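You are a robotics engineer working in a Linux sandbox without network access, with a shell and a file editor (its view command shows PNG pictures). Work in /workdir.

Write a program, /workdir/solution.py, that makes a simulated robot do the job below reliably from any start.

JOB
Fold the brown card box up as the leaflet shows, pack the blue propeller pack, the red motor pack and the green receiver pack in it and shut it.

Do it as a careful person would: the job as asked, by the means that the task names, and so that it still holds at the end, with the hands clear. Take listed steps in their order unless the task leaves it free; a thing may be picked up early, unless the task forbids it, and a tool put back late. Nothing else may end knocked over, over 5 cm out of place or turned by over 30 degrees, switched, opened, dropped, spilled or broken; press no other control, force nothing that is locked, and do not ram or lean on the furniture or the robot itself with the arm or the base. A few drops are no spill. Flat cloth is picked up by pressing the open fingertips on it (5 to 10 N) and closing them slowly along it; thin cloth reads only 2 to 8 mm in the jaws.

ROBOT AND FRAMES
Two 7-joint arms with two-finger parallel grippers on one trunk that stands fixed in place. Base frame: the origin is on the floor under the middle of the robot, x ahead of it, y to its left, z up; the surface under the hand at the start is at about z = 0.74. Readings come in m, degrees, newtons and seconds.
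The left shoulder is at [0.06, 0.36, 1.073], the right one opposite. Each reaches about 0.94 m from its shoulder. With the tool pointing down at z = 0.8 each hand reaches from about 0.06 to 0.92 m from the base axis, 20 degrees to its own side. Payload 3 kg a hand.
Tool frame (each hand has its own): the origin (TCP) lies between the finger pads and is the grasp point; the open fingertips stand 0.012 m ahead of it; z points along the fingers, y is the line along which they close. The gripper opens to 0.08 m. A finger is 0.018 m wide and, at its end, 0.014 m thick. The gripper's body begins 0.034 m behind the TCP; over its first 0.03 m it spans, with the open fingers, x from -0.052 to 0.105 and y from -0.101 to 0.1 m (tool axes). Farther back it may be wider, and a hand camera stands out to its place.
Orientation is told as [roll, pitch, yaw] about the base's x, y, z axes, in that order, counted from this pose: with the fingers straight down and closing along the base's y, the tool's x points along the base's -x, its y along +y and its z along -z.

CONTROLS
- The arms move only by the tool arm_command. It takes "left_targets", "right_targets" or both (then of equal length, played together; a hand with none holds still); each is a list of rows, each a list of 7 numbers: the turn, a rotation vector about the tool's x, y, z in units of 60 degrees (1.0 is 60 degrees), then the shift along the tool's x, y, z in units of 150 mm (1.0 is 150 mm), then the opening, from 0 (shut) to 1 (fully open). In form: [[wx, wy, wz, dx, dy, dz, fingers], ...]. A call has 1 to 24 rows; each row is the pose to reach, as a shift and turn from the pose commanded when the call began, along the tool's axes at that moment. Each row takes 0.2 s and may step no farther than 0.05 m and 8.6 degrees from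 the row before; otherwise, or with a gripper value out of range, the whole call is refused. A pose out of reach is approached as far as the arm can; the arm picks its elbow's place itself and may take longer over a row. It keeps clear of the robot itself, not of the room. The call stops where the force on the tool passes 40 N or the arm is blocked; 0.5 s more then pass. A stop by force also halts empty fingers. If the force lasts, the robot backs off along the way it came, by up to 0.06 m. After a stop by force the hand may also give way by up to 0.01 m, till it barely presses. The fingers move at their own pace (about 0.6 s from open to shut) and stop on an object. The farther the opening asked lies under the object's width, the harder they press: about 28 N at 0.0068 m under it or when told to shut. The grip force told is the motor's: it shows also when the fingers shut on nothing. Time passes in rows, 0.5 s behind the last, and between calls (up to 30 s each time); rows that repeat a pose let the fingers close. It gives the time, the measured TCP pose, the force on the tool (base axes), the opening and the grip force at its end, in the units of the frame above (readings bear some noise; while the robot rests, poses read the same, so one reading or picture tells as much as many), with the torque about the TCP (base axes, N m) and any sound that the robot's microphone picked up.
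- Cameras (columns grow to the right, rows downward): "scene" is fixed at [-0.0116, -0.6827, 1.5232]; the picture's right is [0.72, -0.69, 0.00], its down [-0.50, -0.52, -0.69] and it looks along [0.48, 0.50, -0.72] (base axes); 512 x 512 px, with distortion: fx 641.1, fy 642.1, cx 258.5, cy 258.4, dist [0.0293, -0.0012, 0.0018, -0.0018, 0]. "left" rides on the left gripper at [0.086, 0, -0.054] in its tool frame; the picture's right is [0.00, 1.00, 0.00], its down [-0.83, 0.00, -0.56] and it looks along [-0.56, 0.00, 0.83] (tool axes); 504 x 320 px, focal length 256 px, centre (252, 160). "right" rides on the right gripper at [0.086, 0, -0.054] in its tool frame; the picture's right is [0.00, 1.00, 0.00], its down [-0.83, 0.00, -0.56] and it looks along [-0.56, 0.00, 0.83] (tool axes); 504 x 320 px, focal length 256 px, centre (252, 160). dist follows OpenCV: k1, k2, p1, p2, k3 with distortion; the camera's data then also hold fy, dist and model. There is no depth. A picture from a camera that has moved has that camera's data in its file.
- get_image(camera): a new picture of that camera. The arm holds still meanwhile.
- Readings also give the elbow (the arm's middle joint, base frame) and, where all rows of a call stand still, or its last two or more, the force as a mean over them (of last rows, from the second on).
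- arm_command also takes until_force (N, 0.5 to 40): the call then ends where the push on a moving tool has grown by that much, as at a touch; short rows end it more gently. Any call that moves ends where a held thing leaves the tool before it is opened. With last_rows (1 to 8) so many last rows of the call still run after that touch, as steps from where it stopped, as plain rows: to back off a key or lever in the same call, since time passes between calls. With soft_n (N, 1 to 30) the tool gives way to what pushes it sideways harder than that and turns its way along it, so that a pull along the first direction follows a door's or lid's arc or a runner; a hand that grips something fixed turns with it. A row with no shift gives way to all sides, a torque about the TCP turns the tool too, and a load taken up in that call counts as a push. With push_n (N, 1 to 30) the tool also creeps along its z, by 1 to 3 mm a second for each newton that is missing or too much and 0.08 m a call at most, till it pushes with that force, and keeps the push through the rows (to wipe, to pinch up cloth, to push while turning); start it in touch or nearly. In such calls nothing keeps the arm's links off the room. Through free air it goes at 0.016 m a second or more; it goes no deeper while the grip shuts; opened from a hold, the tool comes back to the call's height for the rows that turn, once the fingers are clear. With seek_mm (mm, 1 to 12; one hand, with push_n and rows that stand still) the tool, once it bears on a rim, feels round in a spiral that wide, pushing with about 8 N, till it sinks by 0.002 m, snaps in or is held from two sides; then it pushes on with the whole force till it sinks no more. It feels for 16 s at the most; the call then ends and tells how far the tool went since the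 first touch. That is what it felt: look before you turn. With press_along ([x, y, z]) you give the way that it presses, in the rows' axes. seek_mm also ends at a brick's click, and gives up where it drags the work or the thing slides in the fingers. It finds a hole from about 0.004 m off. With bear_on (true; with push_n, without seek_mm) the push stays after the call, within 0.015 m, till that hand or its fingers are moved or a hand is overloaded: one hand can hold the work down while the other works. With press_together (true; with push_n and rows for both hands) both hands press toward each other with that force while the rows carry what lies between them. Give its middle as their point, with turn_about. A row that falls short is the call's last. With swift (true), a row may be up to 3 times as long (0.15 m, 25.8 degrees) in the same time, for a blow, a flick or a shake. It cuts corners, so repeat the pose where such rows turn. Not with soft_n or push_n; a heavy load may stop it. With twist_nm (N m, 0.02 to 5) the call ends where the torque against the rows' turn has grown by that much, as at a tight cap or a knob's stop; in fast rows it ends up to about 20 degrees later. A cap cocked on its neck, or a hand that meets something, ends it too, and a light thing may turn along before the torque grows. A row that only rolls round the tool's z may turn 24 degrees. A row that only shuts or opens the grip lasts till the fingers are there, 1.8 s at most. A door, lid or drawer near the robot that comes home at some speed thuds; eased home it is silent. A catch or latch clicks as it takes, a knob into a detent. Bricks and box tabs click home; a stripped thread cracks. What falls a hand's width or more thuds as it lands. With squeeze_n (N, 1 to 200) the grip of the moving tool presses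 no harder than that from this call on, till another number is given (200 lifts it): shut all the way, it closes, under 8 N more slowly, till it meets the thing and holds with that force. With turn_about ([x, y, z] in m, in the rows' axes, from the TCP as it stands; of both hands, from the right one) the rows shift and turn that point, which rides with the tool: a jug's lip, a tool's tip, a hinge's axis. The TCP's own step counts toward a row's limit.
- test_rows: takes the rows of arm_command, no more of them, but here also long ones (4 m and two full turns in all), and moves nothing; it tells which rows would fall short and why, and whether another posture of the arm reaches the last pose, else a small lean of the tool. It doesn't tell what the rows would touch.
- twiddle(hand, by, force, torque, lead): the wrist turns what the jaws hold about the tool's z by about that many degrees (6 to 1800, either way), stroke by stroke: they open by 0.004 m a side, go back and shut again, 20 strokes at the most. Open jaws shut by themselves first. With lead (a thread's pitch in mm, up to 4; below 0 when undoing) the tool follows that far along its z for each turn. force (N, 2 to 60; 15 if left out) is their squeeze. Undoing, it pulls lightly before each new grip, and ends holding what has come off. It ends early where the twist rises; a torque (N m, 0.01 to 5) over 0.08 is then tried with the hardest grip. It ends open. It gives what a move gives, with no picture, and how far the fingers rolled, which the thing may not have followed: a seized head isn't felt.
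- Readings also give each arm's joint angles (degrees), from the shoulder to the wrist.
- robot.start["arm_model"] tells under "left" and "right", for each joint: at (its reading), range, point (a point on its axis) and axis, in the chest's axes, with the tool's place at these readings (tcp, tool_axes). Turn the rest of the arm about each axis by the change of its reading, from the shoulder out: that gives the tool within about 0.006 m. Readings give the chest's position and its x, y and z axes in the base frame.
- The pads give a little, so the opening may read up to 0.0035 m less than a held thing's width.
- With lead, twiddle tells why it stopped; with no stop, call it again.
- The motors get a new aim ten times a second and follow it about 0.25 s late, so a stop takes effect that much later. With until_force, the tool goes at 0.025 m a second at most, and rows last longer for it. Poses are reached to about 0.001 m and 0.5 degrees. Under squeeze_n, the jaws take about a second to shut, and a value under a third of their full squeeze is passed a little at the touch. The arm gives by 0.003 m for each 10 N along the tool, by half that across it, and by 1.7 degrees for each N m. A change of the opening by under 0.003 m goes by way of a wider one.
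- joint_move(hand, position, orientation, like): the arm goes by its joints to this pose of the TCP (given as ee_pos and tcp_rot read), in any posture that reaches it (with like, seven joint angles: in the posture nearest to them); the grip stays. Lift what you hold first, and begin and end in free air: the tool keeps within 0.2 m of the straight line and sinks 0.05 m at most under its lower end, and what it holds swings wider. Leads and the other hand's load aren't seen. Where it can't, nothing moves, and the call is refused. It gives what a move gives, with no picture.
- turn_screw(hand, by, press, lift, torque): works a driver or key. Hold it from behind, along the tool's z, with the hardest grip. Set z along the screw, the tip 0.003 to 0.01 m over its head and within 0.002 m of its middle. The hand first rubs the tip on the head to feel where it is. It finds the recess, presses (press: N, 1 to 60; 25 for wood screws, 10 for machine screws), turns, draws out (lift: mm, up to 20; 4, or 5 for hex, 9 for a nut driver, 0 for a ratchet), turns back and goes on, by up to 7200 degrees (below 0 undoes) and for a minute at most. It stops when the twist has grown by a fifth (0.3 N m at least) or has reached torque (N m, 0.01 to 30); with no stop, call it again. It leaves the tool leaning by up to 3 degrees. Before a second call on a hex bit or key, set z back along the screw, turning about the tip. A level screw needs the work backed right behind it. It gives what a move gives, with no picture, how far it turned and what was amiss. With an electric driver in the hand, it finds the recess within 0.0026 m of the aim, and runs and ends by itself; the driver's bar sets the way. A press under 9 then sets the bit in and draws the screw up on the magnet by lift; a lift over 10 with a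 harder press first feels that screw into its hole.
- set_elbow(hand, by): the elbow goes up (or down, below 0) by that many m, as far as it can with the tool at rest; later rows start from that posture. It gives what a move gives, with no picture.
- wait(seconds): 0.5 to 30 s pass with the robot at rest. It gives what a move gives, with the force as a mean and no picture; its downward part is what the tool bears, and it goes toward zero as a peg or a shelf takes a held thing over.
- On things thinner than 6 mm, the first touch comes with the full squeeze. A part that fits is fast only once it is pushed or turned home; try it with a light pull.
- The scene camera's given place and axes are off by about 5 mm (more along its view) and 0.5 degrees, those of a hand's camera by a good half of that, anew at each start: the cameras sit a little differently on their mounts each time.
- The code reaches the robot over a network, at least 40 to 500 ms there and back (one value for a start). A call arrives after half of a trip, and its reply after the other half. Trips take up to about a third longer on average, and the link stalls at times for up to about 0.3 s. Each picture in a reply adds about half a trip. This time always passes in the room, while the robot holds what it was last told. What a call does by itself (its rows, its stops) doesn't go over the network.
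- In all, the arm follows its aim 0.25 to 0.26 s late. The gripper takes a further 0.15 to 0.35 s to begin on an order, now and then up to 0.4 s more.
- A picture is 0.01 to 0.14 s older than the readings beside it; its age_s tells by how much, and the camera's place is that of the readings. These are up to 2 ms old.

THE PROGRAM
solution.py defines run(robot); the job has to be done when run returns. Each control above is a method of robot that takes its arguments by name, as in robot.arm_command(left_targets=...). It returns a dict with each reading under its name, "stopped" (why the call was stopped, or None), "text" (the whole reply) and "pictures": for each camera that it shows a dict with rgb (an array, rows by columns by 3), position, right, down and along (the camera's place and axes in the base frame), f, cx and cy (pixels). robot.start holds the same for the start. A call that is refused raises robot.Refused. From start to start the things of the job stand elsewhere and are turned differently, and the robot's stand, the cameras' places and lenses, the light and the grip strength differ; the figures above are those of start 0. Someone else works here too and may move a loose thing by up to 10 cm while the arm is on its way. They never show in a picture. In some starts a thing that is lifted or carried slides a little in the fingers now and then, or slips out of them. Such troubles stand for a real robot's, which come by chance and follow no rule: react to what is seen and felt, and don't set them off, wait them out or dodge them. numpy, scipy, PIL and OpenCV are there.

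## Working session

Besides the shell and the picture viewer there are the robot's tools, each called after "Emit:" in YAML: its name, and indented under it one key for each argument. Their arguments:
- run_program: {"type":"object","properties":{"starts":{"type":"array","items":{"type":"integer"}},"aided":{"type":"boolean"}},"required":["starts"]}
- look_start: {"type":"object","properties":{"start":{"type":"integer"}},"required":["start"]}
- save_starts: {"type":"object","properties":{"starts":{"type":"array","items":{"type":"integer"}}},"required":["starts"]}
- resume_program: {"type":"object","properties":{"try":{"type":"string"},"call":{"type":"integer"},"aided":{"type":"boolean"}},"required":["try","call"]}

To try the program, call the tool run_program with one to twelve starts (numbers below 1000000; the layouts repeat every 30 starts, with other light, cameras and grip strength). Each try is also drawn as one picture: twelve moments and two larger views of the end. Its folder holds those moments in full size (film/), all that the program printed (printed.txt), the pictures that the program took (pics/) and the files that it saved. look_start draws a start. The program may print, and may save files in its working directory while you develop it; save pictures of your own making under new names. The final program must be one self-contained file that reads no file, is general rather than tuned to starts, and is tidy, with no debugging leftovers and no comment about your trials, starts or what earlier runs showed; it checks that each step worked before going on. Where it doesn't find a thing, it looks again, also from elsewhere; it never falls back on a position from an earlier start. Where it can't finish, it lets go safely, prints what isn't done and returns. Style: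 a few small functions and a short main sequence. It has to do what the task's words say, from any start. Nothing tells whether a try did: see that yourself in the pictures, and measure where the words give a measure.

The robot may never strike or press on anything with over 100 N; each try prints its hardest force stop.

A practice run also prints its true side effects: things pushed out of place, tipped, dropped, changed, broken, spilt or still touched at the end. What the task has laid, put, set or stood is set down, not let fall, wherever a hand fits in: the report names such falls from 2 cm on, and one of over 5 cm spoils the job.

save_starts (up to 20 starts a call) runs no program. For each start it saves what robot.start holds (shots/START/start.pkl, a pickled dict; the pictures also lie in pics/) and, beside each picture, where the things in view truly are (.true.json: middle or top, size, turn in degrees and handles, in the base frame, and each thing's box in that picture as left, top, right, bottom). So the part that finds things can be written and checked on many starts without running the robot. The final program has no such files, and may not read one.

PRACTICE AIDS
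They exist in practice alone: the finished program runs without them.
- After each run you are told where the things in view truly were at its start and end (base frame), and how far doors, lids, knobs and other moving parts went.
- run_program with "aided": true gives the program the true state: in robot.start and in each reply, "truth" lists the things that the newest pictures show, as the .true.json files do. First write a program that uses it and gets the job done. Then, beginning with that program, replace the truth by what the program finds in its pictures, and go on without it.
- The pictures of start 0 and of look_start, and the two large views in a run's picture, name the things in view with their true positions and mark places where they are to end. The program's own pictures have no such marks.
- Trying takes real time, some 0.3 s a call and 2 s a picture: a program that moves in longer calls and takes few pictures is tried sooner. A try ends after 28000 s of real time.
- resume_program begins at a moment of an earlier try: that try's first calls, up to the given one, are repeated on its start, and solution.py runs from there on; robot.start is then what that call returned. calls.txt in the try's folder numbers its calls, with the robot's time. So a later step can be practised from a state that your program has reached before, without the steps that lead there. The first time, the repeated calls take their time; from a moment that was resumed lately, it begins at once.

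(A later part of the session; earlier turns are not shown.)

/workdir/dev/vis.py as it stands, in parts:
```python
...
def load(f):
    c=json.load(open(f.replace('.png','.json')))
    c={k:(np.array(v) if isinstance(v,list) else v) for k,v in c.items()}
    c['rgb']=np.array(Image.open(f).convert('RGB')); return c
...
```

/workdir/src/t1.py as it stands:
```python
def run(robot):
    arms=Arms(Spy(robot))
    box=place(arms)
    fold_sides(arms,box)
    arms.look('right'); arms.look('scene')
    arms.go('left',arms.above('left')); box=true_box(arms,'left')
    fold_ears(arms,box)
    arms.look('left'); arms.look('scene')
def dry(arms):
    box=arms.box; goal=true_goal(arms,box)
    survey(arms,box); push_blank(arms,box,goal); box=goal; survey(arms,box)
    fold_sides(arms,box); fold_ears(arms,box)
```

```bash
cd /workdir; cat dev/lib.py; echo -------; cat dev/lib3.py; echo ------; cat dev/vis.py; cat dev/mont.py
```

```text
import numpy as np, cv2, json
from scipy.spatial.transform import Rotation as Rot, Slerp
np.set_printoptions(precision=4,suppress=True,linewidth=200)
R0=np.diag([-1.,1,-1])
def rpy(r=0,p=0,y=0): return Rot.from_euler('xyz',[r,p,y],degrees=True).as_matrix()@R0
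def rz(a): return Rot.from_euler('z',a,degrees=True).as_matrix()
def rx(a): return Rot.from_euler('x',a,degrees=True).as_matrix()
def ry(a): return Rot.from_euler('y',a,degrees=True).as_matrix()
V=lambda *a: np.array(a,float)
class Bot:
    def __init__(s,robot):
        s.r=robot; s.last=robot.start; s.cmd={}; s.grip={}; s.truth={}; s.n=0
        for h in('left','right'):
            s.cmd[h]=s.pose(h); s.grip[h]=min(1,max(0,s.last[h+'_gripper_width']/0.08))
        s.take(robot.start)
    def take(s,rep):
        if 'left_ee_pos' in rep: s.last=rep
        t=rep.get('truth')
        if t:
            if isinstance(t,dict): t=t.get('things',t)
            s.fresh={x['name'].replace('brown card box ','') for x in t}
            for x in t: s.truth[x['name'].replace('brown card box ','')]=x
        return rep
    def pose(s,h): return V(*s.last[h+'_ee_pos']),rpy(*s.last[h+'_tcp_rot'])
    def force(s,h): return V(*s.last.get(h+'_mean force',s.last[h+'_ft_force']))
    def path(s,h,wps,step=0.04,turn=8.):
        p,R=s.cmd[h]; g=s.grip[h]; out=[]
        for w in wps:
            q=p if w[0] is None else np.array(w[0],float); Q=R if len(w)<2 or w[1] is None else w[1]
            if len(w)>2 and w[2] is not None: g=w[2]
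            rv=Rot.from_matrix(R.T@Q).as_rotvec()
            n=max(1,int(np.ceil(max(np.linalg.norm(q-p)/step,np.degrees(np.linalg.norm(rv))/turn)-1e-6)))
            for i in range(1,n+1): out.append((p+(q-p)*i/n,R@Rot.from_rotvec(rv*i/n).as_matrix(),g))
            p,R=q,Q
        return out
    def rows(s,h,ps):
        p,R=s.cmd[h]
        return [[*map(float,np.degrees(Rot.from_matrix(R.T@Q).as_rotvec())/60),*map(float,R.T@(q-p)/0.15),float(g)] for q,Q,g in ps]
    def play(s,paths,**kw):
        n=max(map(len,paths.values()))
        paths={h:p+[p[-1]]*(n-len(p)) for h,p in paths.items()}
        for i in range(0,n,24):
            rep=s.take(s.r.arm_command(**{h+'_targets':s.rows(h,p[i:i+24]) for h,p in paths.items()},**kw)); s.n+=1
            for h,p in paths.items():
                q,Q,g=p[i:i+24][-1]; s.grip[h]=g
                s.cmd[h]=(q,Q)
                if rep['stopped'] or 'push_n' in kw or "out of reach" in rep["text"]: s.cmd[h]=s.pose(h)
            if rep['stopped']: print('  stop:',rep['stopped'][11:75]) if 'as was asked' not in rep['stopped'] else None; break
        return rep
    def go(s,h,*wps,step=0.04,turn=8.,**kw): return s.play({h:s.path(h,wps,step,turn)},**kw)
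    def both(s,l,r,step=0.04,turn=8.,**kw): return s.play({'left':s.path('left',l,step,turn),'right':s.path('right',r,step,turn)},**kw)
    def look(s,c):
        s.n+=1; return s.take(s.r.get_image(camera=c))['pictures'][c]
    def ang(s): return ' '.join(''.join(w[0] for w in k.split())+'=%.0f'%v['now'] for k,v in s.truth.items() if 'now' in v and abs(v['now'])>0.9 and k in s.fresh)
    def frame(s):
        t=s.truth['brown card box']; 
        a=t['yaw']+180
        M={'brown card box':(0,0),'left side':(71.5,0),'right side':(-71.5,0),'front wall':(0,86.6),'back wall':(0,-86.6)}
        if abs(s.truth.get('back wall',{'now':9})['now'])<3: M['lid']=(0,-137.5)
        if abs(s.truth.get('front wall',{'now':9})['now'])<3: M['wall top']=(0,137.5)
        k=[n for n in M if n in s.fresh]
        A=np.array([complex(*M[n]) for n in k])/1000; B=np.array([complex(*s.truth[n].get('pivot',s.truth[n]['centre'])[:2]) for n in k])
        if len(k)>=4: a=np.degrees(np.angle(np.sum((B-B.mean())*np.conj(A-A.mean()))))
        c=B.mean()-A.mean()*np.exp(1j*np.radians(a))
        s.o=V(c.real,c.imag,0.74); s.a=(a+180)%360-180; s.R=rz(s.a)
    def P(s,x,y,z): return s.o+s.R@V(x,y,z)/1000
    def tip(s,x,y,z,R,g=None,at=(0,0,12)):
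        Q=s.R@R
        return (s.P(x,y,z)-Q@V(*at)/1000,Q,g)
    def where(s,h,at=(0,0,12)):
        p,R=s.pose(h); return np.round(s.R.T@(p+R@V(*at)/1000-s.o)*1000,1)
    def rep(s,tag=''):
        t=s.truth['brown card box']
        extra=[l for l in s.last['text'].split('\n') if not l.startswith(('left_','right_','chest','clock','left joints','right joints','stop'))]
        print(f"[{s.n}] {tag} L",s.where('left'),np.round(s.R.T@s.force('left'),1),'R',s.where('right'),np.round(s.R.T@s.force('right'),1),'box',np.round(s.R.T@(V(*t['centre'])-s.o)*1000),t['yaw'],t['tilt'],s.ang(),extra or '')
    def fix(s,h,w,tol=0.0004,n=3):
        # go to a pose and take out what is left of the error
        s.go(h,w); 
        for i in range(n):
            e=w[0]-s.pose(h)[0]
            if np.linalg.norm(e)<tol: break
            s.go(h,(s.cmd[h][0]+e,None))
        return np.round((s.cmd[h][0]-s.pose(h)[0])*1000,1)
    def press(s,h,x,y,R,n=12,g=None,z=3):
        s.go(h,s.tip(x,y,z+25,R,g)); s.go(h,s.tip(x,y,z+4,R,g),step=0.008); s.go(h,s.tip(x,y,z-4,R),step=0.0008,until_force=2)
        s.go(h,*[(None,)]*3,push_n=n,bear_on=True)
    def drag(s,h,x,y,d,turn=0,R=None,n=14):
        R=rpy(0,0,0) if R is None else R
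        s.go(h,s.tip(x,y,30,R,1)); s.go(h,s.tip(x,y,7,R,1),step=0.008)
        s.go(h,s.tip(x,y,0,R,1),step=0.0008,until_force=2)
        s.go(h,*[(None,)]*3,push_n=n)
        p,Q=s.cmd[h]
        s.go(h,(p+V(*d,0),rz(turn)@Q),step=0.004,turn=1.5,push_n=n)
        s.go(h,(s.cmd[h][0]+V(0,0,0.03),None)); s.frame(); print('drag ->',s.o,s.a)
    def fix2(s,W,tol=0.0004,n=3):
        s.play({h:s.path(h,[w]) for h,w in W.items()})
        for i in range(n):
            E={h:w[0]-s.pose(h)[0] for h,w in W.items()}
            if max(map(np.linalg.norm,E.values()))<tol: break
            s.play({h:s.path(h,[(s.cmd[h][0]+e,None)]) for h,e in E.items()})
H=[(None,)]*2
SG={'left':1,'right':-1}
def up(b,h,d): return (b.cmd[h][0]+V(0,0,d),None)
def place(b):
    b.frame(); foot=b.truth['box leaflet']['centre'][0]-0.0965
    b.go('right',b.tip(0,0,200,rpy(0,0,0)))
    for k in range(4):
        b.look('right'); b.frame()
        d=foot-0.163-b.o[0]; print('place',b.o,b.a,d)
        if abs(d)<0.007 and abs(b.a)<2.5: break
        b.drag('right',0,-30,(d*1.17,0),-b.a)
        b.go('right',b.tip(0,0,200,rpy(0,0,0)))

def T(b,h,x,z,lean=0,y=0):
    s=SG[h]; return b.tip(s*x,y,z,rpy(0,s*lean,0),0,(s*9,0,12))
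def squeeze(b,X,Z,n):
    b.fix2({h:T(b,h,X[h],Z[h]) for h in SG},tol=0.0008); b.rep('down')
    for k in range(16):
        f=(b.R.T@(b.force('left')-b.force('right')))[0]/2
        if f>n: break
        st=np.clip((n+2-f)/4000,0.0007,0.002)
        d={h:b.R@V(-s*st,0,0)+V(0,0,0.6*(0.74+Z[h]/1000-b.pose(h)[0][2]+0.012)) for h,s in SG.items()}
        b.play({h:b.path(h,[(b.cmd[h][0]+d[h],None)]+H) for h in d})
    b.rep(f'in {k}')
def arcs(b,A,n):
    W={}
    for h,(a0,a1) in A.items():
        p,Q=b.cmd[h]; r=np.radians(np.linspace(a0,a1,n+1))
        W[h]=b.path(h,[(p+b.R@V(-SG[h]*51*(np.cos(r[0])-np.cos(a)),0,51*(np.sin(a)-np.sin(r[0])))/1000,Q) for a in r[1:]]+H)
    b.play(W); b.rep(f'arc {A}')


def overfold(b,h,lean,last):
    pts=[T(b,h,89,39,lean*0.35)]
    for a in range(90,last+1,9):
        r=np.radians(a); pts.append(T(b,h,70+42*np.cos(r)+1.5*np.sin(r),1.5+42*np.sin(r)-1.5*np.cos(r),lean*min(1,0.55+(a-90)/100)))
    for i in range(0,len(pts),3):
        b.go(h,*pts[i:i+3],*H,step=0.005,turn=3); b.rep(f'{h} {i}')
def sides(b,last=135):
    L,R='left','right'
    b.go(R,T(b,R,128,60))
    b.go(L,b.tip(100,200,120,rpy(),0),T(b,L,128,60))
    b.both([T(b,L,128,6)],[T(b,R,128,6)],step=0.015)
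    squeeze(b,{L:126,R:126},{L:1.1,R:1.1},23)
    arcs(b,{L:(0,28),R:(0,28)},16)
    b.both([T(b,L,128,14),T(b,L,128,4)],[T(b,R,128,14),T(b,R,128,5)],step=0.005); b.rep('released')
    squeeze(b,{L:124,R:124},{L:3,R:3},12)
    arcs(b,{L:(13,36),R:(13,54)},18)
    x=b.where(L,(9,0,12))[0]-71.5-51*np.cos(np.radians(39))-1; print('shift',x); b.o=b.P(x,0,0)
    overfold(b,R,18,last)
    b.both([T(b,L,126,18),T(b,L,126,9)],[T(b,R,60,42,14),T(b,R,98,42,5)],step=0.008); b.rep('released')
    b.go(R,T(b,R,98,9.5,3),T(b,R,76,9.5,3),step=0.008)
    squeeze(b,{L:122,R:74},{L:8,R:9.5},7)
    arcs(b,{L:(19,56)},16)
    x=b.where(R,(-9,0,12))[0]+72; print('shift',x); b.o=b.P(x,0,0)
    overfold(b,L,26,last)
    b.go(L,T(b,L,60,42,20),T(b,L,100,42,0),step=0.008); b.rep('released')
    b.go(R,T(b,R,95,9.5),step=0.008)
    b.both([up(b,L,.08)],[up(b,R,.08)]); b.rep('done')
def ear(b,h,sx,sy,last=140,z=33):
    def at(a,z=z,out=0):
        a=np.radians(a); d=V(-sx*np.sin(a),sy*np.cos(a)); n=V(sx*np.cos(a),sy*np.sin(a))
        c=V(sx*71.5,sy*83.3)+44*d+(1.5+out+9*abs(n[0])+14*abs(n[1]))*n
        return b.tip(*c,z,rpy(),0)
    b.go(h,at(0,85,24)); b.go(h,at(0,z,24),step=0.02)
    b.go(h,at(0),*H,step=0.008); b.rep(f'ear {sx} {sy} 0')
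    for A in (range(10,50,10),range(50,100,10),range(100,last+1,10)):
        b.go(h,*[at(a) for a in A],*H); b.rep(f'   {A[-1]}')
    b.go(h,*[at(a) for a in range(last-15,80,-15)],at(85,85)); b.rep('   off')
def ears(b):
    L,R='left','right'
    b.look('scene'); b.frame()
    b.press(L,0,172,rpy(0,0,-90),22,1); b.rep('hold')
    ear(b,R,1,-1); ear(b,R,-1,-1)
    b.go(L,up(b,L,0.08)); b.look('scene'); b.frame()
    b.go(R,b.tip(0,-180,100,rpy(0,0,90),1))
    b.press(R,0,-180,rpy(0,0,90),22,1); b.rep('hold')
    ear(b,L,1,1); ear(b,L,-1,1)
def sync(b,h): b.cmd[h]=b.pose(h)
def lift(b,h,d=0.06):
    b.go(h,up(b,h,d),*H); sync(b,h)
def hold_ears(b):
    R='right'; Q=rpy(0,0,90); y=-97
    b.go(R,b.tip(0,y,95,Q,1)); b.fix(R,b.tip(0,y,68,Q,1),0.001)
    for z,g in((61,.95),(58,.8),(54.5,.64),(50.5,.49),(47.5,.38),(45,.28)):
        b.go(R,b.tip(0,y,z,Q,g),*H); b.rep(f'ears {z}')
    b.go(R,*[(None,)]*5,push_n=25,bear_on=True); b.rep('bear')
def edge(b,h,y,z,n,sy=1):
    Q=rpy(); F=lambda y,z:b.tip(0,y,z,Q,0,(0,-14*sy,12))
    b.go(h,F(y,z+25)); b.go(h,F(y,z+5),step=0.008); b.go(h,F(y,z+1),*H,step=0.0015)
    for k in range(20):
        f=sy*(b.R.T@b.force(h))[1]
        if f>n: break
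        st=np.clip((n+1-f)/4000,0.0006,0.0016)
        b.go(h,(b.cmd[h][0]+b.R@V(0,-sy*st,0)+V(0,0,0.6*(0.752+z/1000-b.pose(h)[0][2])),None),*H)
    b.rep(f'edge {k}')
def swing(b,h,r,A,sy=1):
    p,Q=b.cmd[h]; a0=np.radians(A[0][0])
    for B in A:
        b.go(h,*[(p+b.R@V(0,sy*r*(np.cos(a)-np.cos(a0)),r*(np.sin(a)-np.sin(a0)))/1000,Q) for a in np.radians(B)],*H); b.rep(f'swing {B[-1]}')

def curl(f,t,i,L=49.6):
    a=np.radians(np.cumsum([f,t,i])); l=V(51,6.9,L); return V(86.5+l@np.cos(a),1.5+l@np.sin(a))
def follow(b,h,S):
    p,Q=b.cmd[h]; c0=curl(*S[0][0])
    for B in S:
        b.go(h,*[(p+b.R@V(0,*(curl(*a)-c0))/1000,Q) for a in B],*H,step=0.008); b.rep(f'curl {B[-1]}')

def edge2(b,h,y,z,n,Q,at,sy=1):
    F=lambda y,z:b.tip(0,y,z,Q,0,at)
    b.go(h,F(y,z+25)); b.go(h,F(y,z+5),step=0.008); b.go(h,F(y,z+1),*H,step=0.0015)
    for k in range(20):
        f=sy*(b.R.T@b.force(h))[1]
        if f>n: break
        st=np.clip((n+1-f)/4000,0.0006,0.0016)
        b.go(h,(b.cmd[h][0]+b.R@V(0,-sy*st,0)+V(0,0,0.6*(0.752+z/1000-b.pose(h)[0][2])),None),*H)
    b.rep(f'edge {k}')
def polar(b,h,r0,a0,S,sy=1):
    p,Q=b.cmd[h]; c=lambda r,a:V(0,sy*r*np.cos(np.radians(a)),r*np.sin(np.radians(a)))
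    for B in S:
        b.go(h,*[(p+b.R@(c(r,a)-c(r0,a0))/1000,Q) for r,a in B],*H,step=0.008); b.rep(f'polar {B[-1]}')

def touch(b,h,w,n=1.5):
    p,Q,g=w
    b.go(h,(p+V(0,0,0.02),Q,g)); b.go(h,(p+V(0,0,0.004),Q,g),step=0.008)
    b.go(h,(p-V(0,0,0.004),Q,g),step=0.0007,until_force=n)
def A(a0,a1,r0,r1,n=5): return list(zip(np.linspace(r0,r1,n+1)[1:].round(1).tolist(),np.linspace(a0,a1,n+1)[1:].round(1).tolist()))
def hold_base(b,y=-30):
    R='right'; Q=rpy(0,0,90)
    b.go(R,b.tip(0,y,100,Q,1)); touch(b,R,b.tip(0,y,3,Q,1))
    b.go(R,*[(None,)]*6,push_n=22,bear_on=True); b.rep('bear')

def lean_in(b,h,d,n,far=0.012):
    d=b.R@V(*d); f=0; p0=b.cmd[h][0]
    for k in range(6):
        left=far-(b.cmd[h][0]-p0)@d
        if left<0.0005: break
        if f<1.5: b.go(h,(b.cmd[h][0]+d*left,None),step=0.0006,until_force=n-2)
        else: b.go(h,(b.cmd[h][0]+d*(n-f)/4000,None))
        b.go(h,*[(None,)]*3); f=-b.force(h)@d; b.rep('lean')
        if f>n-1: break
    return f

def lean_in(b,h,d,n,z,far=0.012):
    d=b.R@V(*d); f=0; p0=b.cmd[h][0]
    for k in range(14):
        if (b.cmd[h][0]-p0)@d>far: break
        e=z-b.pose(h)[0][2]; dz=0.6*e if e>0 else 0.4*min(0,e+0.0003)
        st=np.clip((n+1-f)/4000,0.0005,0.002)
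        p=b.cmd[h][0]
        b.go(h,(p+d*st+V(0,0,dz),None),*H,step=0.0011); f=-b.force(h)@d; b.rep('lean')
        if f>n: break
    return f

def raise_front(b):
    L='left'; at=(-9,0,12); Q=lambda lean=0:rx(-lean)@rpy(0,0,-90)
    F=lambda y,z,lean=0:b.tip(0,y,z,Q(lean),0,at)
    C=lambda r,a,dz=0,lean=0:F(86.5+r*np.cos(np.radians(a)),1.5+r*np.sin(np.radians(a))+dz,lean)
    touch(b,L,F(199,0)); b.rep('table')
    z=b.pose(L)[0][2]+0.0007; b.go(L,up(b,L,0.0008))
    assert lean_in(b,L,(0,-1,0),6,z)>5
    polar(b,L,56.5,0,[A(0,15,56.5,56.4)+A(15,30,56.4,56)+A(30,42,56,55.5,4)+A(42,52,55.5,55,4)])
    b.go(L,F(192,32),F(200,16),F(200,6),F(188,9),*H,step=0.008); b.rep('regrip')
    for B in (A(15,25,103,100),A(25,40,100,99),A(40,55,99,99)):
        b.go(L,*[C(r,a,-12,max(0,a-25)*0.5) for r,a in B],*H,step=0.008); b.rep(f'up {B[-1]}')
    for B in (A(50,70,89,89),A(70,90,89,89),A(90,104,89,89)):
        b.go(L,*[C(r,a,0,15+(a-50)*0.2) for r,a in B],*H,step=0.008); b.rep(f'up {B[-1]}')
    b.go(L,*[C(89,a,0,25) for a in(90,75,60)],F(165,50,25),F(150,28,25),*H,step=0.012); b.rep('released'); b.look('left')
    for B in (A(38,70,43,43),A(70,95,43,43),A(95,115,43,43)):
        b.go(L,*[C(r,a,0,25) for r,a in B],*H,step=0.008); b.rep(f'low {B[-1]}')
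    b.go(L,*[C(43,a,0,25) for a in(100,85,70,55)],F(165,35,25),F(175,80,0),*H,step=0.012); b.look('left'); b.rep('released')
def roll(b):
    L='left'; Q=rpy()
    # back corner of the leading finger at (y,z), opening w
    F=lambda y,z,w=40:b.tip(0,y+14+w/2,z,Q,w/80)
    b.go(L,F(155,75)); b.look('left'); b.rep('ready')
    for P in ([(120,72)],[(100,72)],[(80,72)],[(60,70)],[(45,63)],[(38,54)],[(36,45)],[(37,35)],[(39,25)],[(42,17,34)],[(50,15,26)],[(56,15,20)],[(60,15,16)],[(63,15,12)],[(70,15,0)]):
        b.go(L,*[F(*p) for p in P],*H,*H,step=0.005); b.rep(f'roll {P[-1]} {b.last["left_gripper_width"]}')
    b.look('left')
    b.go(L,F(54,15,30),*H,*H); b.rep('open')
    b.go(L,F(54,90,30)); b.look('left'); b.rep('up')

def raise_front(b):
    L='left'; at=(-9,0,12); Q=lambda lean=0:rx(-lean)@rpy(0,0,-90)
    F=lambda y,z,lean=0:b.tip(0,y,z,Q(lean),0,at)
    C=lambda r,a,dz=0,lean=0:F(86.5+r*np.cos(np.radians(a)),1.5+r*np.sin(np.radians(a))+dz,lean)
    touch(b,L,F(199,0)); b.rep('table')
    z=b.pose(L)[0][2]+0.0007; b.go(L,up(b,L,0.0008))
    assert lean_in(b,L,(0,-1,0),6,z)>5
    polar(b,L,56.5,0,[A(0,15,56.5,56.4)+A(15,30,56.4,56)+A(30,42,56,55.5,4)+A(42,52,55.5,55,4)])
    b.go(L,F(192,32),F(200,16),F(200,6),F(188,9),*H,step=0.008); b.rep('regrip')
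    b.go(L,*[C(r,a,-12,max(0,a-25)*0.5) for r,a in A(15,25,103,100)+A(25,40,100,99)+A(40,55,99,99)],*H,step=0.008); b.rep('up')
    b.go(L,*[C(r,a,0,15+(a-50)*0.2) for r,a in A(50,114,89,89,14)],*H,step=0.008); b.rep('up')
    b.go(L,*[C(92,a,0,25) for a in(100,85,70,55)],F(170,70,20),F(175,80,0),*H,step=0.015); b.rep('released')
def hold_ears(b):
    R='right'; Q=rpy(0,0,90); y=-96
    b.go(R,b.tip(0,y,95,Q,1)); b.fix(R,b.tip(0,y,68,Q,1),0.001)
    for z,g in((61,.95),(58,.8),(54.5,.64),(50.5,.49),(47.5,.38),(45,.3)):
        b.go(R,b.tip(0,y,z,Q,g),*H); b.rep(f'ears {z}')
    b.go(R,*[(None,)]*5,push_n=14,bear_on=True); b.rep('bear')
def roll(b):
    L='left'; Q=rpy()
    F=lambda y,z,w=48:b.tip(0,y+14+w/2,z,Q,w/80)
    C=lambda y,z,S:[(y+r*np.cos(np.radians(a)),z+r*np.sin(np.radians(a))) for r,a in S]
    b.go(L,F(165,75)); b.look('left'); b.rep('ready')
    for P in (C(86.5,1.5,A(45,65,99,95)),C(86.5,1.5,A(65,85,95,92)),C(86.5,1.5,A(85,107,92,88)),C(83,54,A(125,155,38.5,40)),C(83,54,A(155,180,40,40)),
              [(38,45,48)],[(37,35,44)],[(38,26,41)],[(42,19,36)],[(50,18,26)],[(57,18,18)],[(62,18,12)],[(69,18,0)]):
        b.go(L,*[F(*p) for p in P],*H,*H,step=0.008); b.rep(f'roll {np.round(P[-1])} {b.last["left_gripper_width"]}')
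    b.look('left')
    b.go(L,F(54,18,30),*H,*H); b.rep('open')
    b.go(L,F(54,120,30)); b.look('left'); b.rep('up')

def front_over(b):
    L,R='left','right'; Q=rpy(0,0,90); y=-96
    F=lambda y,z,w=48:b.tip(0,y+14+w/2,z,rpy(),w/80)
    C=lambda y,z,S:[(y+r*np.cos(np.radians(a)),z+r*np.sin(np.radians(a))) for r,a in S]
    b.both([F(165,82)],[b.tip(0,y,95,Q,1)]); b.fix(R,b.tip(0,y,68,Q,1),0.001)
    b.go(L,F(143,82),step=0.01)
    for (z,g),a in zip(((61,.95),(58,.8),(54.5,.64),(50.5,.49),(47.5,.38),(45,.3)),(55,60,66,72,78,84)):
        b.both([F(*C(86.5,1.5,[(98-(a-55)*0.2,a)])[0])]+H,[b.tip(0,y,z,Q,g)]+H); b.rep(f'ears {z}')
    b.go(R,*[(None,)]*5,push_n=14,bear_on=True); b.rep('bear')
    for P in (C(86.5,1.5,A(84,107,92,89)),C(83,54,A(125,155,39.5,41)),C(83,54,A(155,180,41,41)),
              [(38,45,48)],[(37,35,44)],[(38,26,41)],[(42,20,36)],[(50,19,26)],[(57,20,18)],[(62,21,12)],[(69,21,0)]):
        b.go(L,*[F(*p) for p in P],*H,*H,step=0.008); b.rep(f'roll {np.round(P[-1])} {b.last["left_gripper_width"]}')
    for k in range(5):
        b.go(L,up(b,L,-0.002),*H,step=0.001); b.rep('seat')
        if b.force(L)[2]>22: break
    b.look('left')
    b.go(L,(None,None,0.35),*H,*H); b.rep('open')
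    b.go(L,F(54,120,30)); b.look('left'); b.rep('up')

def front_over(b):
    L,R='left','right'; Q=rpy(0,0,90); y=-96
    F=lambda y,z,w=60:b.tip(0,y+14+w/2,z,rpy(),w/80)
    C=lambda y,z,S:[(y+r*np.cos(np.radians(a)),z+r*np.sin(np.radians(a))) for r,a in S]
    b.both([F(165,82)],[b.tip(0,y,95,Q,1)]); b.fix(R,b.tip(0,y,68,Q,1),0.001)
    b.go(L,F(143,82),step=0.01)
    for (z,g),a in zip(((61,.95),(58,.8),(54.5,.64),(50.5,.49),(47.5,.38),(45,.3)),(55,60,66,72,78,84)):
        b.both([F(*C(86.5,1.5,[(98-(a-55)*0.2,a)])[0])]+H,[b.tip(0,y,z,Q,g)]+H); b.rep(f'ears {z}')
    b.go(R,*[(None,)]*5,push_n=14,bear_on=True); b.rep('bear')
    for P in (C(86.5,1.5,A(84,107,92,91)),C(83,54,A(125,150,41,48)),[(33,71),(26,65),(23,60)]):
        b.go(L,*[F(*p) for p in P],*H,step=0.008); b.rep(f'roll {np.round(P[-1])} {b.last["left_gripper_width"]}')
    def G(ya,z,lean,yb=88,g=None):
        l=np.radians(lean); w=(yb-ya)*np.cos(l)+(54-z)*np.sin(l)
        return b.tip(0,ya,z,rx(lean)@rpy(),w/80 if g is None else g,(0,-w/2,12))
    for a in ((38,49,0,97),(41,42,0,95),(47.5,33.5,8,93),(55.5,28,16,91),(64.5,26,22,89),(69,27,22,88),(78,30,22,88,0),(78,30,22,88,0),(78,30,16,88,0),(78,29,10,88,0),(78,27,0,88,0)):
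        b.go(L,G(*a),*H,*H,step=0.005,turn=3); b.rep(f'in {a} {b.last["left_gripper_width"]}')
    for k in range(5):
        b.go(L,up(b,L,-0.002),*H,step=0.001); b.rep('seat')
        if b.force(L)[2]>22: break
    b.look('left')
    b.go(L,(None,None,0.35),*H,*H); b.rep('open')
    b.go(L,F(54,120,30)); b.look('left'); b.rep('up')
-------

def raise_front(b):
    L='left'; at=(-9,0,12); Q=lambda lean=0:rx(-lean)@rpy(0,0,-90)
    F=lambda y,z,lean=0:b.tip(0,y,z,Q(lean),0,at)
    C=lambda r,a,dz=0,lean=0:F(86.5+r*np.cos(np.radians(a)),1.5+r*np.sin(np.radians(a))+dz,lean)
    z=touch(b,L,F(199,0)); b.rep('table')
    assert lean_in(b,L,(0,-1,0),6,z)>5
    polar(b,L,49.6,0,[A(0,15,49.6,49.4),A(15,30,49.4,49),A(30,42,49,48.5,4),A(42,54,48.5,48,4)])
    b.go(L,F(190,32),F(199,16),F(199,7),F(187,10),*H,step=0.008); b.rep('regrip')
    for B in (A(15,25,102,98),A(25,40,98,97),A(40,55,97,97)):
        b.go(L,*[C(r,a,-12,max(0,a-25)*0.5) for r,a in B],*H,step=0.008); b.rep('up')
    b.go(L,*[C(r,a,0,15+(a-50)*0.2) for r,a in A(50,85,87,86,7)],*H,step=0.008); b.rep('up')
    b.go(L,*[C(r,a,0,15+(a-50)*0.2) for r,a in A(85,116,86,85,7)],*H,step=0.008); b.rep('up')
    b.go(L,*[C(90,a,0,25) for a in(100,85,70,55)],F(170,70,20),F(175,80,0),*H,step=0.015); b.rep('released')

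def chain(f,t,i,a):
    r=np.radians(np.cumsum([f,t,i])); l=V(51,6.9,a)
    return V(86.5+l@np.cos(r)+1.5*np.sin(r[2]),1.5+l@np.sin(r)-1.5*np.cos(r[2]))
def front_over(b):
    L,R='left','right'; Q=rpy(0,0,90); y=-96
    F=lambda y,z,w=60:b.tip(0,y+14+w/2,z,rpy(),w/80)
    C=lambda y,z,S:[(y+r*np.cos(np.radians(a)),z+r*np.sin(np.radians(a))) for r,a in S]
    b.both([F(165,82)],[b.tip(0,y,95,Q,1)]); b.fix(R,b.tip(0,y,68,Q,1),0.001)
    b.go(L,F(143,80),step=0.01)
    for (z,g),a in zip(((61,.95),(58,.8),(54.5,.64),(50.5,.49),(47.5,.38),(45,.3)),(55,61,68,75,82,90)):
        b.both([F(*C(86.5,1.5,[(96-(a-55)*0.2,a)])[0])]+H,[b.tip(0,y,z,Q,g)]+H); b.rep(f'ears {z}')
    b.go(R,*[(None,)]*5,push_n=14,bear_on=True); b.rep('bear')
    for P in ([(75,90),(62,89)],[(50,87),(40,83)],[(31,76),(26,68)],[(24,61),(24,56)]):
        b.go(L,*[F(*p) for p in P],*H,step=0.008); b.rep(f'roll {np.round(P[-1])} {b.last["left_gripper_width"]}')
    def G(ya,z,lean,yb=88,g=None):
        l=np.radians(lean); w=(yb-ya)*np.cos(l)+18*np.sin(l)
        return b.tip(0,ya,z,rx(lean)@rpy(),w/80 if g is None else g,(0,-w/2,12))
    for a in ((40.5,48,0,97),(44,41,0,95),(49,34,3,93),(55.5,28,6,91),(62,24,8,90),(67,23,8,89),(71,23.5,6,89),(75,24,3,88),(78,24.5,0,88),(78,24.5,-2,88,0)):
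        b.go(L,G(*a),*H,*H,step=0.005,turn=3); b.rep(f'in {a} {b.last["left_gripper_width"]}')
    for k in range(5):
        b.go(L,up(b,L,-0.002),*H,step=0.001); b.rep('seat')
        if b.force(L)[2]>22: break
    b.look('left')
    b.go(L,(None,None,0.35),*H,*H); b.rep('open')
    b.go(L,F(54,120,30)); b.look('left'); b.rep('up')

def resync(b,h,w):
    p,Q=w[:2]; e=Rot.from_matrix(Q@R0.T).as_euler('xyz',degrees=True)
    rep=b.take(b.r.joint_move(hand=h,position=list(map(float,p)),orientation=list(map(float,e)),like=b.last[h+'_joint angles']))
    b.cmd[h]=(p,Q); b.rep('resync'); print('   err',(b.pose(h)[0]-p)*1000,rep['clock'],rep['stopped'])
def bear(b,h,x,y,z,Q,g,n=22):
    b.go(h,b.tip(x,y,z+40,Q,g)); b.go(h,b.tip(x,y,z+4,Q,g),step=0.012)
    b.go(h,b.tip(x,y,z-2,Q,g),step=0.0008); b.rep('down')
    b.go(h,b.tip(x,y,z-n*0.3,Q,g),*H,step=0.0015); b.rep('bear')
def front_over(b):
    L,R='left','right'; Q=rpy(0,0,90); y=-96
    F=lambda y,z,w=60:b.tip(0,y+14+w/2,z,rpy(),w/80)
    C=lambda y,z,S:[(y+r*np.cos(np.radians(a)),z+r*np.sin(np.radians(a))) for r,a in S]
    b.both([F(165,82)],[b.tip(0,y,95,Q,1)]); b.both([F(143,80)],[b.tip(0,y,68,Q,1)],step=0.01)
    for (z,g),a in zip(((61,.95),(58,.8),(54.5,.64),(50.5,.49),(47.5,.38),(44,.3)),(55,61,68,75,82,90)):
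        b.both([F(*C(86.5,1.5,[(96-(a-55)*0.2,a)])[0])]+H,[b.tip(0,y,z,Q,g)]+H); b.rep(f'ears {z}')
    for P in ([(75,90),(62,89)],[(50,87),(40,83)],[(31,76),(26,68)],[(25,61),(25,56)]):
        b.go(L,*[F(*p) for p in P],*H,step=0.008); b.rep(f'roll {np.round(P[-1])} {b.last["left_gripper_width"]}')
    G=lambda ya,yb,z:b.tip(0,(ya+yb)/2,z,rpy(),(yb-ya)/80)
    for a in ((41.5,95,48),(45,93,41),(50,91,35),(56.5,90,30),(64,89,28),(71,89,28),(77.5,88.5,28)):
        r=b.go(L,G(*a),*H,*H,step=0.005,turn=3); b.rep(f'in {a} {b.last["left_gripper_width"]}')
        if r['stopped']: print(r['text'])
    b.go(L,G(77.5,88.5,14),*H,step=0.004); b.rep('slide')
    for z in (12,10,8,6,4,2):
        b.go(L,G(77.5,88.5,z),*H,step=0.001); b.rep(f'seat {z}')
        if b.force(L)[2]>22: break
    b.look('left')
    b.go(L,(None,None,0.35),*H,*H); b.rep('open')
    b.go(L,F(54,120,30)); b.look('left'); b.rep('up')

def touch(b,h,w):
    p,Q,g=w; p=V(p[0],p[1],0.74+0.0012-(Q@V(0,0,0.012))[2]) if abs(Q[2,2])>0.9999 else p
    b.go(h,(p+V(0,0,0.02),Q,g)); b.go(h,(p+V(0,0,0.004),Q,g),step=0.008)
    b.go(h,(p,Q,g),*H,step=0.001); return p[2]
------
import numpy as np, cv2, json
from PIL import Image
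def load(f):
    c=json.load(open(f.replace('.png','.json')))
    c={k:(np.array(v) if isinstance(v,list) else v) for k,v in c.items()}
    c['rgb']=np.array(Image.open(f).convert('RGB')); return c
def project(c,P):
    d=np.asarray(P)-c['position']; z=d@c['along']; x=d@c['right']/z; y=d@c['down']/z
    if 'dist' in c:
        k1,k2,p1,p2,k3=c['dist']; r=x*x+y*y; q=1+k1*r+k2*r*r+k3*r**3
        x,y=x*q+2*p1*x*y+p2*(r+2*x*x),y*q+p1*(r+2*y*y)+2*p2*x*y
    return np.stack([c['cx']+c['f']*x,c['cy']+c.get('fy',c['f'])*y],-1),z
def top(c,o,yaw,xr,yr,res,z):
    # picture: up=+x, left=+y
    xs=np.arange(xr[1],xr[0],-res); ys=np.arange(yr[1],yr[0],-res)
    X,Y=np.meshgrid(xs,ys,indexing='ij'); a=np.radians(yaw)
    P=np.stack([o[0]+X*np.cos(a)-Y*np.sin(a),o[1]+X*np.sin(a)+Y*np.cos(a),0*X+z],-1)
    uv,zz=project(c,P); uv[zz<0.01]=-10
    return cv2.remap(c['rgb'],uv[...,0].astype('f4'),uv[...,1].astype('f4'),cv2.INTER_CUBIC)
import sys
from PIL import Image, ImageDraw
# usage: mont.py out cols scale files...
out,cols,sc=sys.argv[1],int(sys.argv[2]),float(sys.argv[3]); fs=sys.argv[4:]
ims=[]
for f in fs:
    im=Image.open(f).convert('RGB')
    if ('_left' in f or '_right' in f): im=im.rotate(180)
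    im=im.resize((int(im.width*sc),int(im.height*sc)),Image.LANCZOS)
    ImageDraw.Draw(im).text((3,3),f.split('/')[-1],fill=(255,255,0))
    ims.append(im)
w=max(i.width for i in ims);h=max(i.height for i in ims)
W=Image.new('RGB',(w*cols,h*((len(ims)+cols-1)//cols)))
for i,im in enumerate(ims): W.paste(im,((i%cols)*w,(i//cols)*h))
W.save(out)
```

View /workdir/start0/pics/000_scene.png

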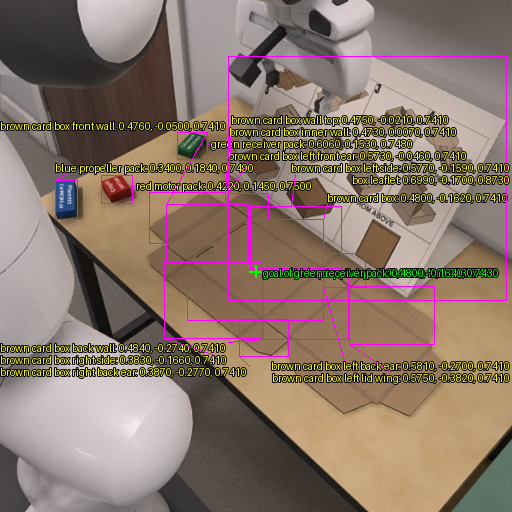

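```bash
cd /workdir; cat shots/0/pics/000_scene.true.json | head -c 6000; echo; ls shots/0 shots/0/pics; head -50 parts.py
```

```text
{"time_s": 0.0, "things": [{"name": "brown card box", "centre": [0.48, -0.162, 0.741], "size": [0.143, 0.173, 0.003], "yaw": -178.0, "tilt": 0, "foot_top_z": [0.74, 0.743], "box": [187, 219, 323, 320]}, {"name": "blue propeller pack", "centre": [0.34, 0.184, 0.749], "size": [0.084, 0.034, 0.018], "yaw": -122.0, "tilt": 0, "foot_top_z": [0.74, 0.758], "box": [55, 180, 77, 219]}, {"name": "brown card box inside", "top": [0.48, -0.164, 0.743], "size": [0.116, 0.136], "yaw": -178.0}, {"name": "red motor pack", "centre": [0.422, 0.145, 0.75], "size": [0.044, 0.04, 0.02], "yaw": 77.0, "tilt": 0, "foot_top_z": [0.74, 0.76], "box": [101, 175, 132, 203]}, {"name": "green receiver pack", "centre": [0.606, 0.153, 0.748], "size": [0.058, 0.034, 0.017], "yaw": 20.0, "tilt": 0, "foot_top_z": [0.74, 0.757], "box": [177, 132, 207, 159]}, {"name": "box leaflet", "centre": [0.699, -0.17, 0.873], "size": [0.42, 0.193, 0.265], "yaw": -90.0, "tilt": 0, "foot_top_z": [0.74, 1.005], "box": [228, 56, 506, 300]}, {"name": "brown card box left side", "centre": [0.577, -0.159, 0.741], "moves": "turns", "axis": [0.04, -1.0, 0.0], "pivot": [0.551, -0.16, 0.741], "now": -0.0, "shut_open": [90.0, 0.0], "box": [250, 206, 341, 268]}, {"name": "brown card box left back ear", "centre": [0.581, -0.27, 0.741], "handles": [[0.571, -0.293, 0.741]], "moves": "turns", "axis": [-1.0, -0.04, 0.0], "pivot": [0.58, -0.242, 0.741], "now": 0.0, "shut_open": [90.0, 0.0], "box": [323, 253, 365, 287]}, {"name": "brown card box back wall", "centre": [0.484, -0.274, 0.741], "moves": "turns", "axis": [-1.0, -0.04, 0.0], "pivot": [0.483, -0.249, 0.741], "now": -0.0, "shut_open": [90.0, 0.0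], "box": [263, 270, 348, 339]}, {"name": "brown card box left front ear", "centre": [0.573, -0.046, 0.741], "handles": [[0.561, -0.024, 0.741]], "moves": "turns", "axis": [1.0, 0.04, 0.0], "pivot": [0.574, -0.076, 0.741], "now": -0.0, "shut_open": [90.0, 0.0], "box": [228, 193, 268, 219]}, {"name": "brown card box inner wall", "centre": [0.473, 0.007, 0.741], "handles": [[0.473, 0.024, 0.741]], "moves": "turns", "axis": [1.0, 0.04, 0.0], "pivot": [0.474, -0.018, 0.741], "now": 0.0, "shut_open": [90.0, 0.0], "box": [149, 192, 225, 243]}, {"name": "brown card box front wall", "centre": [0.476, -0.05, 0.741], "moves": "turns", "axis": [1.0, 0.04, 0.0], "pivot": [0.477, -0.076, 0.741], "now": -0.0, "shut_open": [90.0, 0.0], "box": [166, 204, 248, 262]}, {"name": "brown card box right side", "centre": [0.383, -0.166, 0.741], "moves": "turns", "axis": [-0.04, 1.0, 0.0], "pivot": [0.408, -0.165, 0.741], "now": -0.0, "shut_open": [90.0, 0.0], "box": [164, 262, 261, 338]}, {"name": "brown card box wall top", "centre": [0.475, -0.021, 0.741], "moves": "turns", "axis": [1.0, 0.04, 0.0], "pivot": [0.475, -0.025, 0.741], "now": -0.0, "shut_open": [90.0, 0.0], "box": [166, 204, 227, 245]}, {"name": "brown card box right back ear", "centre": [0.387, -0.277, 0.741], "handles": [[0.392, -0.299, 0.741]], "moves": "turns", "axis": [-1.0, -0.04, 0.0], "pivot": [0.385, -0.249, 0.741], "now": 0.0, "shut_open": [90.0, 0.0], "box": [239, 319, 288, 356]}, {"name": "brown card box left lid wing", "centre": [0.575, -0.382, 0.741], "handles": [[0.59, -0.393, 0.741]], "moves": "turns", "axis": [0.04, -1.0, 0.0], "pivot": [0.555, -0.379, 0.741], "now": 0.0, "shut_open": [90.0, 0.0], "box": [349, 286, 434, 344]}]}
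shots/0:
pics
start.pkl

shots/0/pics:
000_left.json
000_left.png
000_left.true.json
000_right.json
000_right.png
000_right.true.json
000_scene.json
000_scene.png
000_scene.true.json
import json,glob,numpy as np
al={}
for s in range(30):
    for c in ['scene','left','right']:
        for t in json.load(open(f'/workdir/shots/{s}/pics/000_{c}.true.json'))['things']:
            al.setdefault(s,{})[t['name']]=t
acc={}
for s,a in al.items():
    b=a['brown card box']; c=np.array(b['centre']); 
    y=np.radians(b['yaw'])
    R=np.array([[np.cos(y),-np.sin(y),0],[np.sin(y),np.cos(y),0],[0,0,1]])
    for n,t in a.items():
        if 'pivot' in t:
            d=acc.setdefault(n,{})
            for k in ['centre','pivot']: d.setdefault(k,[]).append(R.T@(np.array(t[k])-c))
            d.setdefault('axis',[]).append(R.T@np.array(t['axis']))
            if 'handles' in t: d.setdefault('handle',[]).append(R.T@(np.array(t['handles'][0])-c))
            d.setdefault('so',[]).append(t['shut_open']+[t['now']])
np.set_printoptions(precision=1,suppress=True)
for n,d in acc.items():
    print(n[15:].ljust(16),len(d['so']),{k:(np.mean(v,0)*(1000 if k not in('so','axis') else 1)) for k,v in d.items()})
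for s in al:
    a=al[s]
    print(s,[(a[n]['centre'][:2],a[n]['yaw']) for n in ['brown card box','box leaflet'] if n in a],[(n[:1],a[n]['centre'][:2],a[n]['yaw']) for n in a if 'pack' in n], [(n,a[n]['centre']) for n in a if 'carton' in n or 'switch' in n][:2])
```

```bash
cd /workdir; export OMP_NUM_THREADS=1; python3 - <<'E'
import json,glob,numpy as np
for s in range(30):
    T={}
    for f in glob.glob(f'shots/{s}/pics/*.true.json'):
        for x in json.load(open(f))['things']: T[x['name']]=x
    b=T['brown card box']; l=T['box leaflet']
    print(s,'box',b['centre'][:2],round(b['yaw']%360-180),'foot',round(1000*l['centre'][0]-96.5),'ly',l['centre'][1],l['yaw'],[(n[:1],[round(1000*v) for v in T[n]['centre'][:2]],T[n]['yaw']) for n in T if 'pack' in n])
E
python3 -c "
import pickle
M=pickle.load(open('shots/0/start.pkl','rb'))['arm_model']
print(M['right']['range'],M['right']['at'])
"; python3 dev/mock.py t1.py
```

```text
0 box [0.48, -0.162] 2 foot 602 ly -0.17 -90.0 [('b', [340, 184], -122.0), ('r', [422, 145], 77.0), ('g', [606, 153], 20.0)]
1 box [0.411, -0.218] -9 foot 602 ly -0.22 -90.0 [('b', [533, 11], -88.0), ('r', [621, 110], 74.0), ('g', [472, 65], -75.0)]
2 box [0.43, 0.003] -24 foot 602 ly -0.07 -90.0 [('b', [381, 242], 68.0), ('r', [475, 250], -87.0), ('g', [629, 213], -129.0)]
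3 box [0.489, -0.171] -24 foot 652 ly -0.163 -90.0 [('b', [393, 143], -132.0), ('r', [453, 60], -4.0), ('g', [548, 127], 104.0)]
4 box [0.468, -0.169] 12 foot 652 ly -0.22 -90.0 [('b', [471, 109], -59.0), ('r', [585, 130], 164.0), ('g', [589, 49], 128.0)]
5 box [0.473, -0.14] -1 foot 602 ly -0.17 -90.0 [('b', [391, 129], -26.0), ('r', [551, 90], -56.0), ('g', [579, 172], -29.0)]
6 box [0.482, -0.015] -18 foot 652 ly -0.12 -90.0 [('b', [401, 175], -174.0), ('r', [513, 232], 68.0), ('g', [673, 172], -143.0)]
7 box [0.358, -0.147] 11 foot 546 ly -0.232 -90.0 [('b', [345, 102], 32.0), ('r', [434, 57], -14.0), ('g', [550, 115], -161.0)]
8 box [0.467, -0.104] 5 foot 602 ly -0.12 -90.0 [('b', [387, 230], 150.0), ('r', [593, 150], -180.0), ('g', [478, 168], 114.0)]
9 box [0.502, -0.188] 3 foot 652 ly -0.27 -90.0 [('b', [666, 72], 75.0), ('r', [398, 59], 99.0), ('g', [561, 85], -19.0)]
10 box [0.391, -0.208] 6 foot 538 ly -0.201 -90.0 [('b', [362, 103], 23.0), ('r', [542, 76], -159.0), ('g', [574, 143], 0.0)]
11 box [0.471, -0.012] -7 foot 652 ly -0.07 -90.0 [('b', [431, 246], 149.0), ('r', [523, 285], -91.0), ('g', [609, 233], -31.0)]
12 box [0.364, -0.151] 13 foot 552 ly -0.22 -90.0 [('b', [595, 117], -24.0), ('r', [380, 115], 64.0), ('g', [476, 95], -102.0)]
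13 box [0.396, -0.158] -7 foot 552 ly -0.22 -90.0 [('b', [332, 100], -175.0), ('r', [425, 94], 38.0), ('g', [537, 42], 158.0)]
14 box [0.474, -0.212] -4 foot 652 ly -0.22 -90.0 [('b', [404, 101], -74.0), ('r', [505, 95], 60.0), ('g', [622, 109], -169.0)]
15 box [0.385, -0.247] -7 foot 552 ly -0.27 -90.0 [('b', [318, 78], 40.0), ('r', [305, -19], 68.0), ('g', [414, 64], -136.0)]
16 box [0.412, -0.127] 0 foot 554 ly -0.098 -90.0 [('b', [366, 161], -96.0), ('r', [590, 170], 139.0), ('g', [495, 113], -55.0)]
17 box [0.516, -0.153] 4 foot 652 ly -0.17 -90.0 [('b', [430, 125], -120.0), ('r', [622, 129], 34.0), ('g', [541, 142], -22.0)]
18 box [0.354, -0.115] 7 foot 552 ly -0.17 -90.0 [('b', [585, 131], -56.0), ('r', [324, 141], -162.0), ('g', [423, 177], 54.0)]
19 box [0.511, -0.103] 14 foot 702 ly -0.12 -90.0 [('b', [508, 198], -68.0), ('r', [620, 120], 47.0), ('g', [650, 224], 140.0)]
20 box [0.521, -0.066] -3 foot 652 ly -0.12 -90.0 [('b', [441, 222], -28.0), ('r', [543, 202], 21.0), ('g', [697, 177], 95.0)]
21 box [0.545, -0.087] 7 foot 702 ly -0.17 -90.0 [('b', [489, 167], 72.0), ('r', [595, 175], -23.0), ('g', [718, 115], -127.0)]
22 box [0.466, -0.149] 14 foot 654 ly -0.248 -90.0 [('b', [423, 122], 79.0), ('r', [538, 129], 14.0), ('g', [645, 27], 81.0)]
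23 box [0.401, -0.066] 6 foot 552 ly -0.12 -90.0 [('b', [322, 223], -163.0), ('r', [407, 179], -102.0), ('g', [475, 204], 76.0)]
24 box [0.5, -0.171] -19 foot 652 ly -0.22 -90.0 [('b', [406, 70], 73.0), ('r', [489, 74], -103.0), ('g', [578, 103], -74.0)]
25 box [0.498, -0.179] -13 foot 652 ly -0.22 -90.0 [('b', [423, 72], -144.0), ('r', [651, 61], -60.0), ('g', [533, 141], -84.0)]
26 box [0.44, -0.206] -15 foot 602 ly -0.22 -90.0 [('b', [530, 113], -64.0), ('r', [627, 75], 32.0), ('g', [351, 115], 41.0)]
27 box [0.471, -0.251] 2 foot 602 ly -0.27 -90.0 [('b', [338, 22], -85.0), ('r', [464, -4], 157.0), ('g', [601, -3], -120.0)]
28 box [0.46, -0.112] -6 foot 654 ly -0.156 -90.0 [('b', [463, 225], 30.0), ('r', [473, 139], 149.0), ('g', [575, 101], 113.0)]
29 box [0.458, -0.207] 6 foot 604 ly -0.237 -90.0 [('b', [398, 103], -32.0), ('r', [412, 29], -174.0), ('g', [527, 74], -71.0)]
[[-164.0, 164.0], [-99.0, 99.0], [-164.0, 164.0], [6.0, 174.0], [-164.0, 164.0], [-33.0, 179.0], [-209.0, 119.0]] [14.94, -5.89, 5.4, 127.45, 0.65, 58.41, 19.95]
rows 401 calls 51
survey                             arms 84@2:hand-hand joint 13@13:r4 leaf 84@15:lhand shelf -66@15:ll6 BAD[15, 29, 1, 13, 20, 16, 27, 8, 10]
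push_blank                         arms 84@2:l5-l7 joint 8@13:r4 leaf -16@3:lhand BAD[3, 24, 2] shelf 21@24:ll7
fold_sides                         arms 86@15:l7-l5 joint 32@23:l4 leaf 131@0:lhand shelf 99@0:ll7
fold_sides/hold                    arms 16@15:l6-l5 BAD[15, 10, 7, 13, 12, 1, 27, 16, 18, 29, 26] joint 2@10:r4 BAD[10, 7] leaf 89@0:rhand shelf 104@0:rl7
fold_sides/crease                  arms -18@7:l6-l5 BAD[7, 10, 15, 1, 27, 12, 13, 29, 14, 26, 24, 25, 3, 4, 9, 16, 0, 19, 28, 17, 18, 22, 5, 21, 6, 20, 8, 11, 23] joint 23@1:l4 leaf 5@0:lhand BAD[0, 1, 2, 3, 4, 5, 6, 7, 8, 9, 10, 11, 12, 13, 14, 15, 16, 17, 18, 19, 20, 21, 22, 23, 24, 25, 26, 27, 28, 29] shelf 87@0:ll7
fold_ears/fold_ear                 arms 27@15:plug-l6 BAD[15, 1, 10, 27, 7, 12, 13] joint -61@10:r4 BAD[10, 7, 13, 12, 15, 26, 29, 27, 1, 0, 16, 5, 18, 8, 23] leaf 22@0:rhand shelf 89@0:ll7
fold_ears                          arms 80@8:l5-l5 joint 0@10:r4 BAD[10, 7, 15] leaf 104@0:rhand shelf 184@0:rl6
fold_ears/hold                     arms 108@19:l5-l5 joint 17@23:l4 leaf 89@0:lhand shelf 141@0:ll6
fold_ears/make_room                arms 16@15:l6-l5 BAD[15, 10, 7] joint 10@10:r4 leaf 42@10:lhand shelf 120@7:rl6
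```

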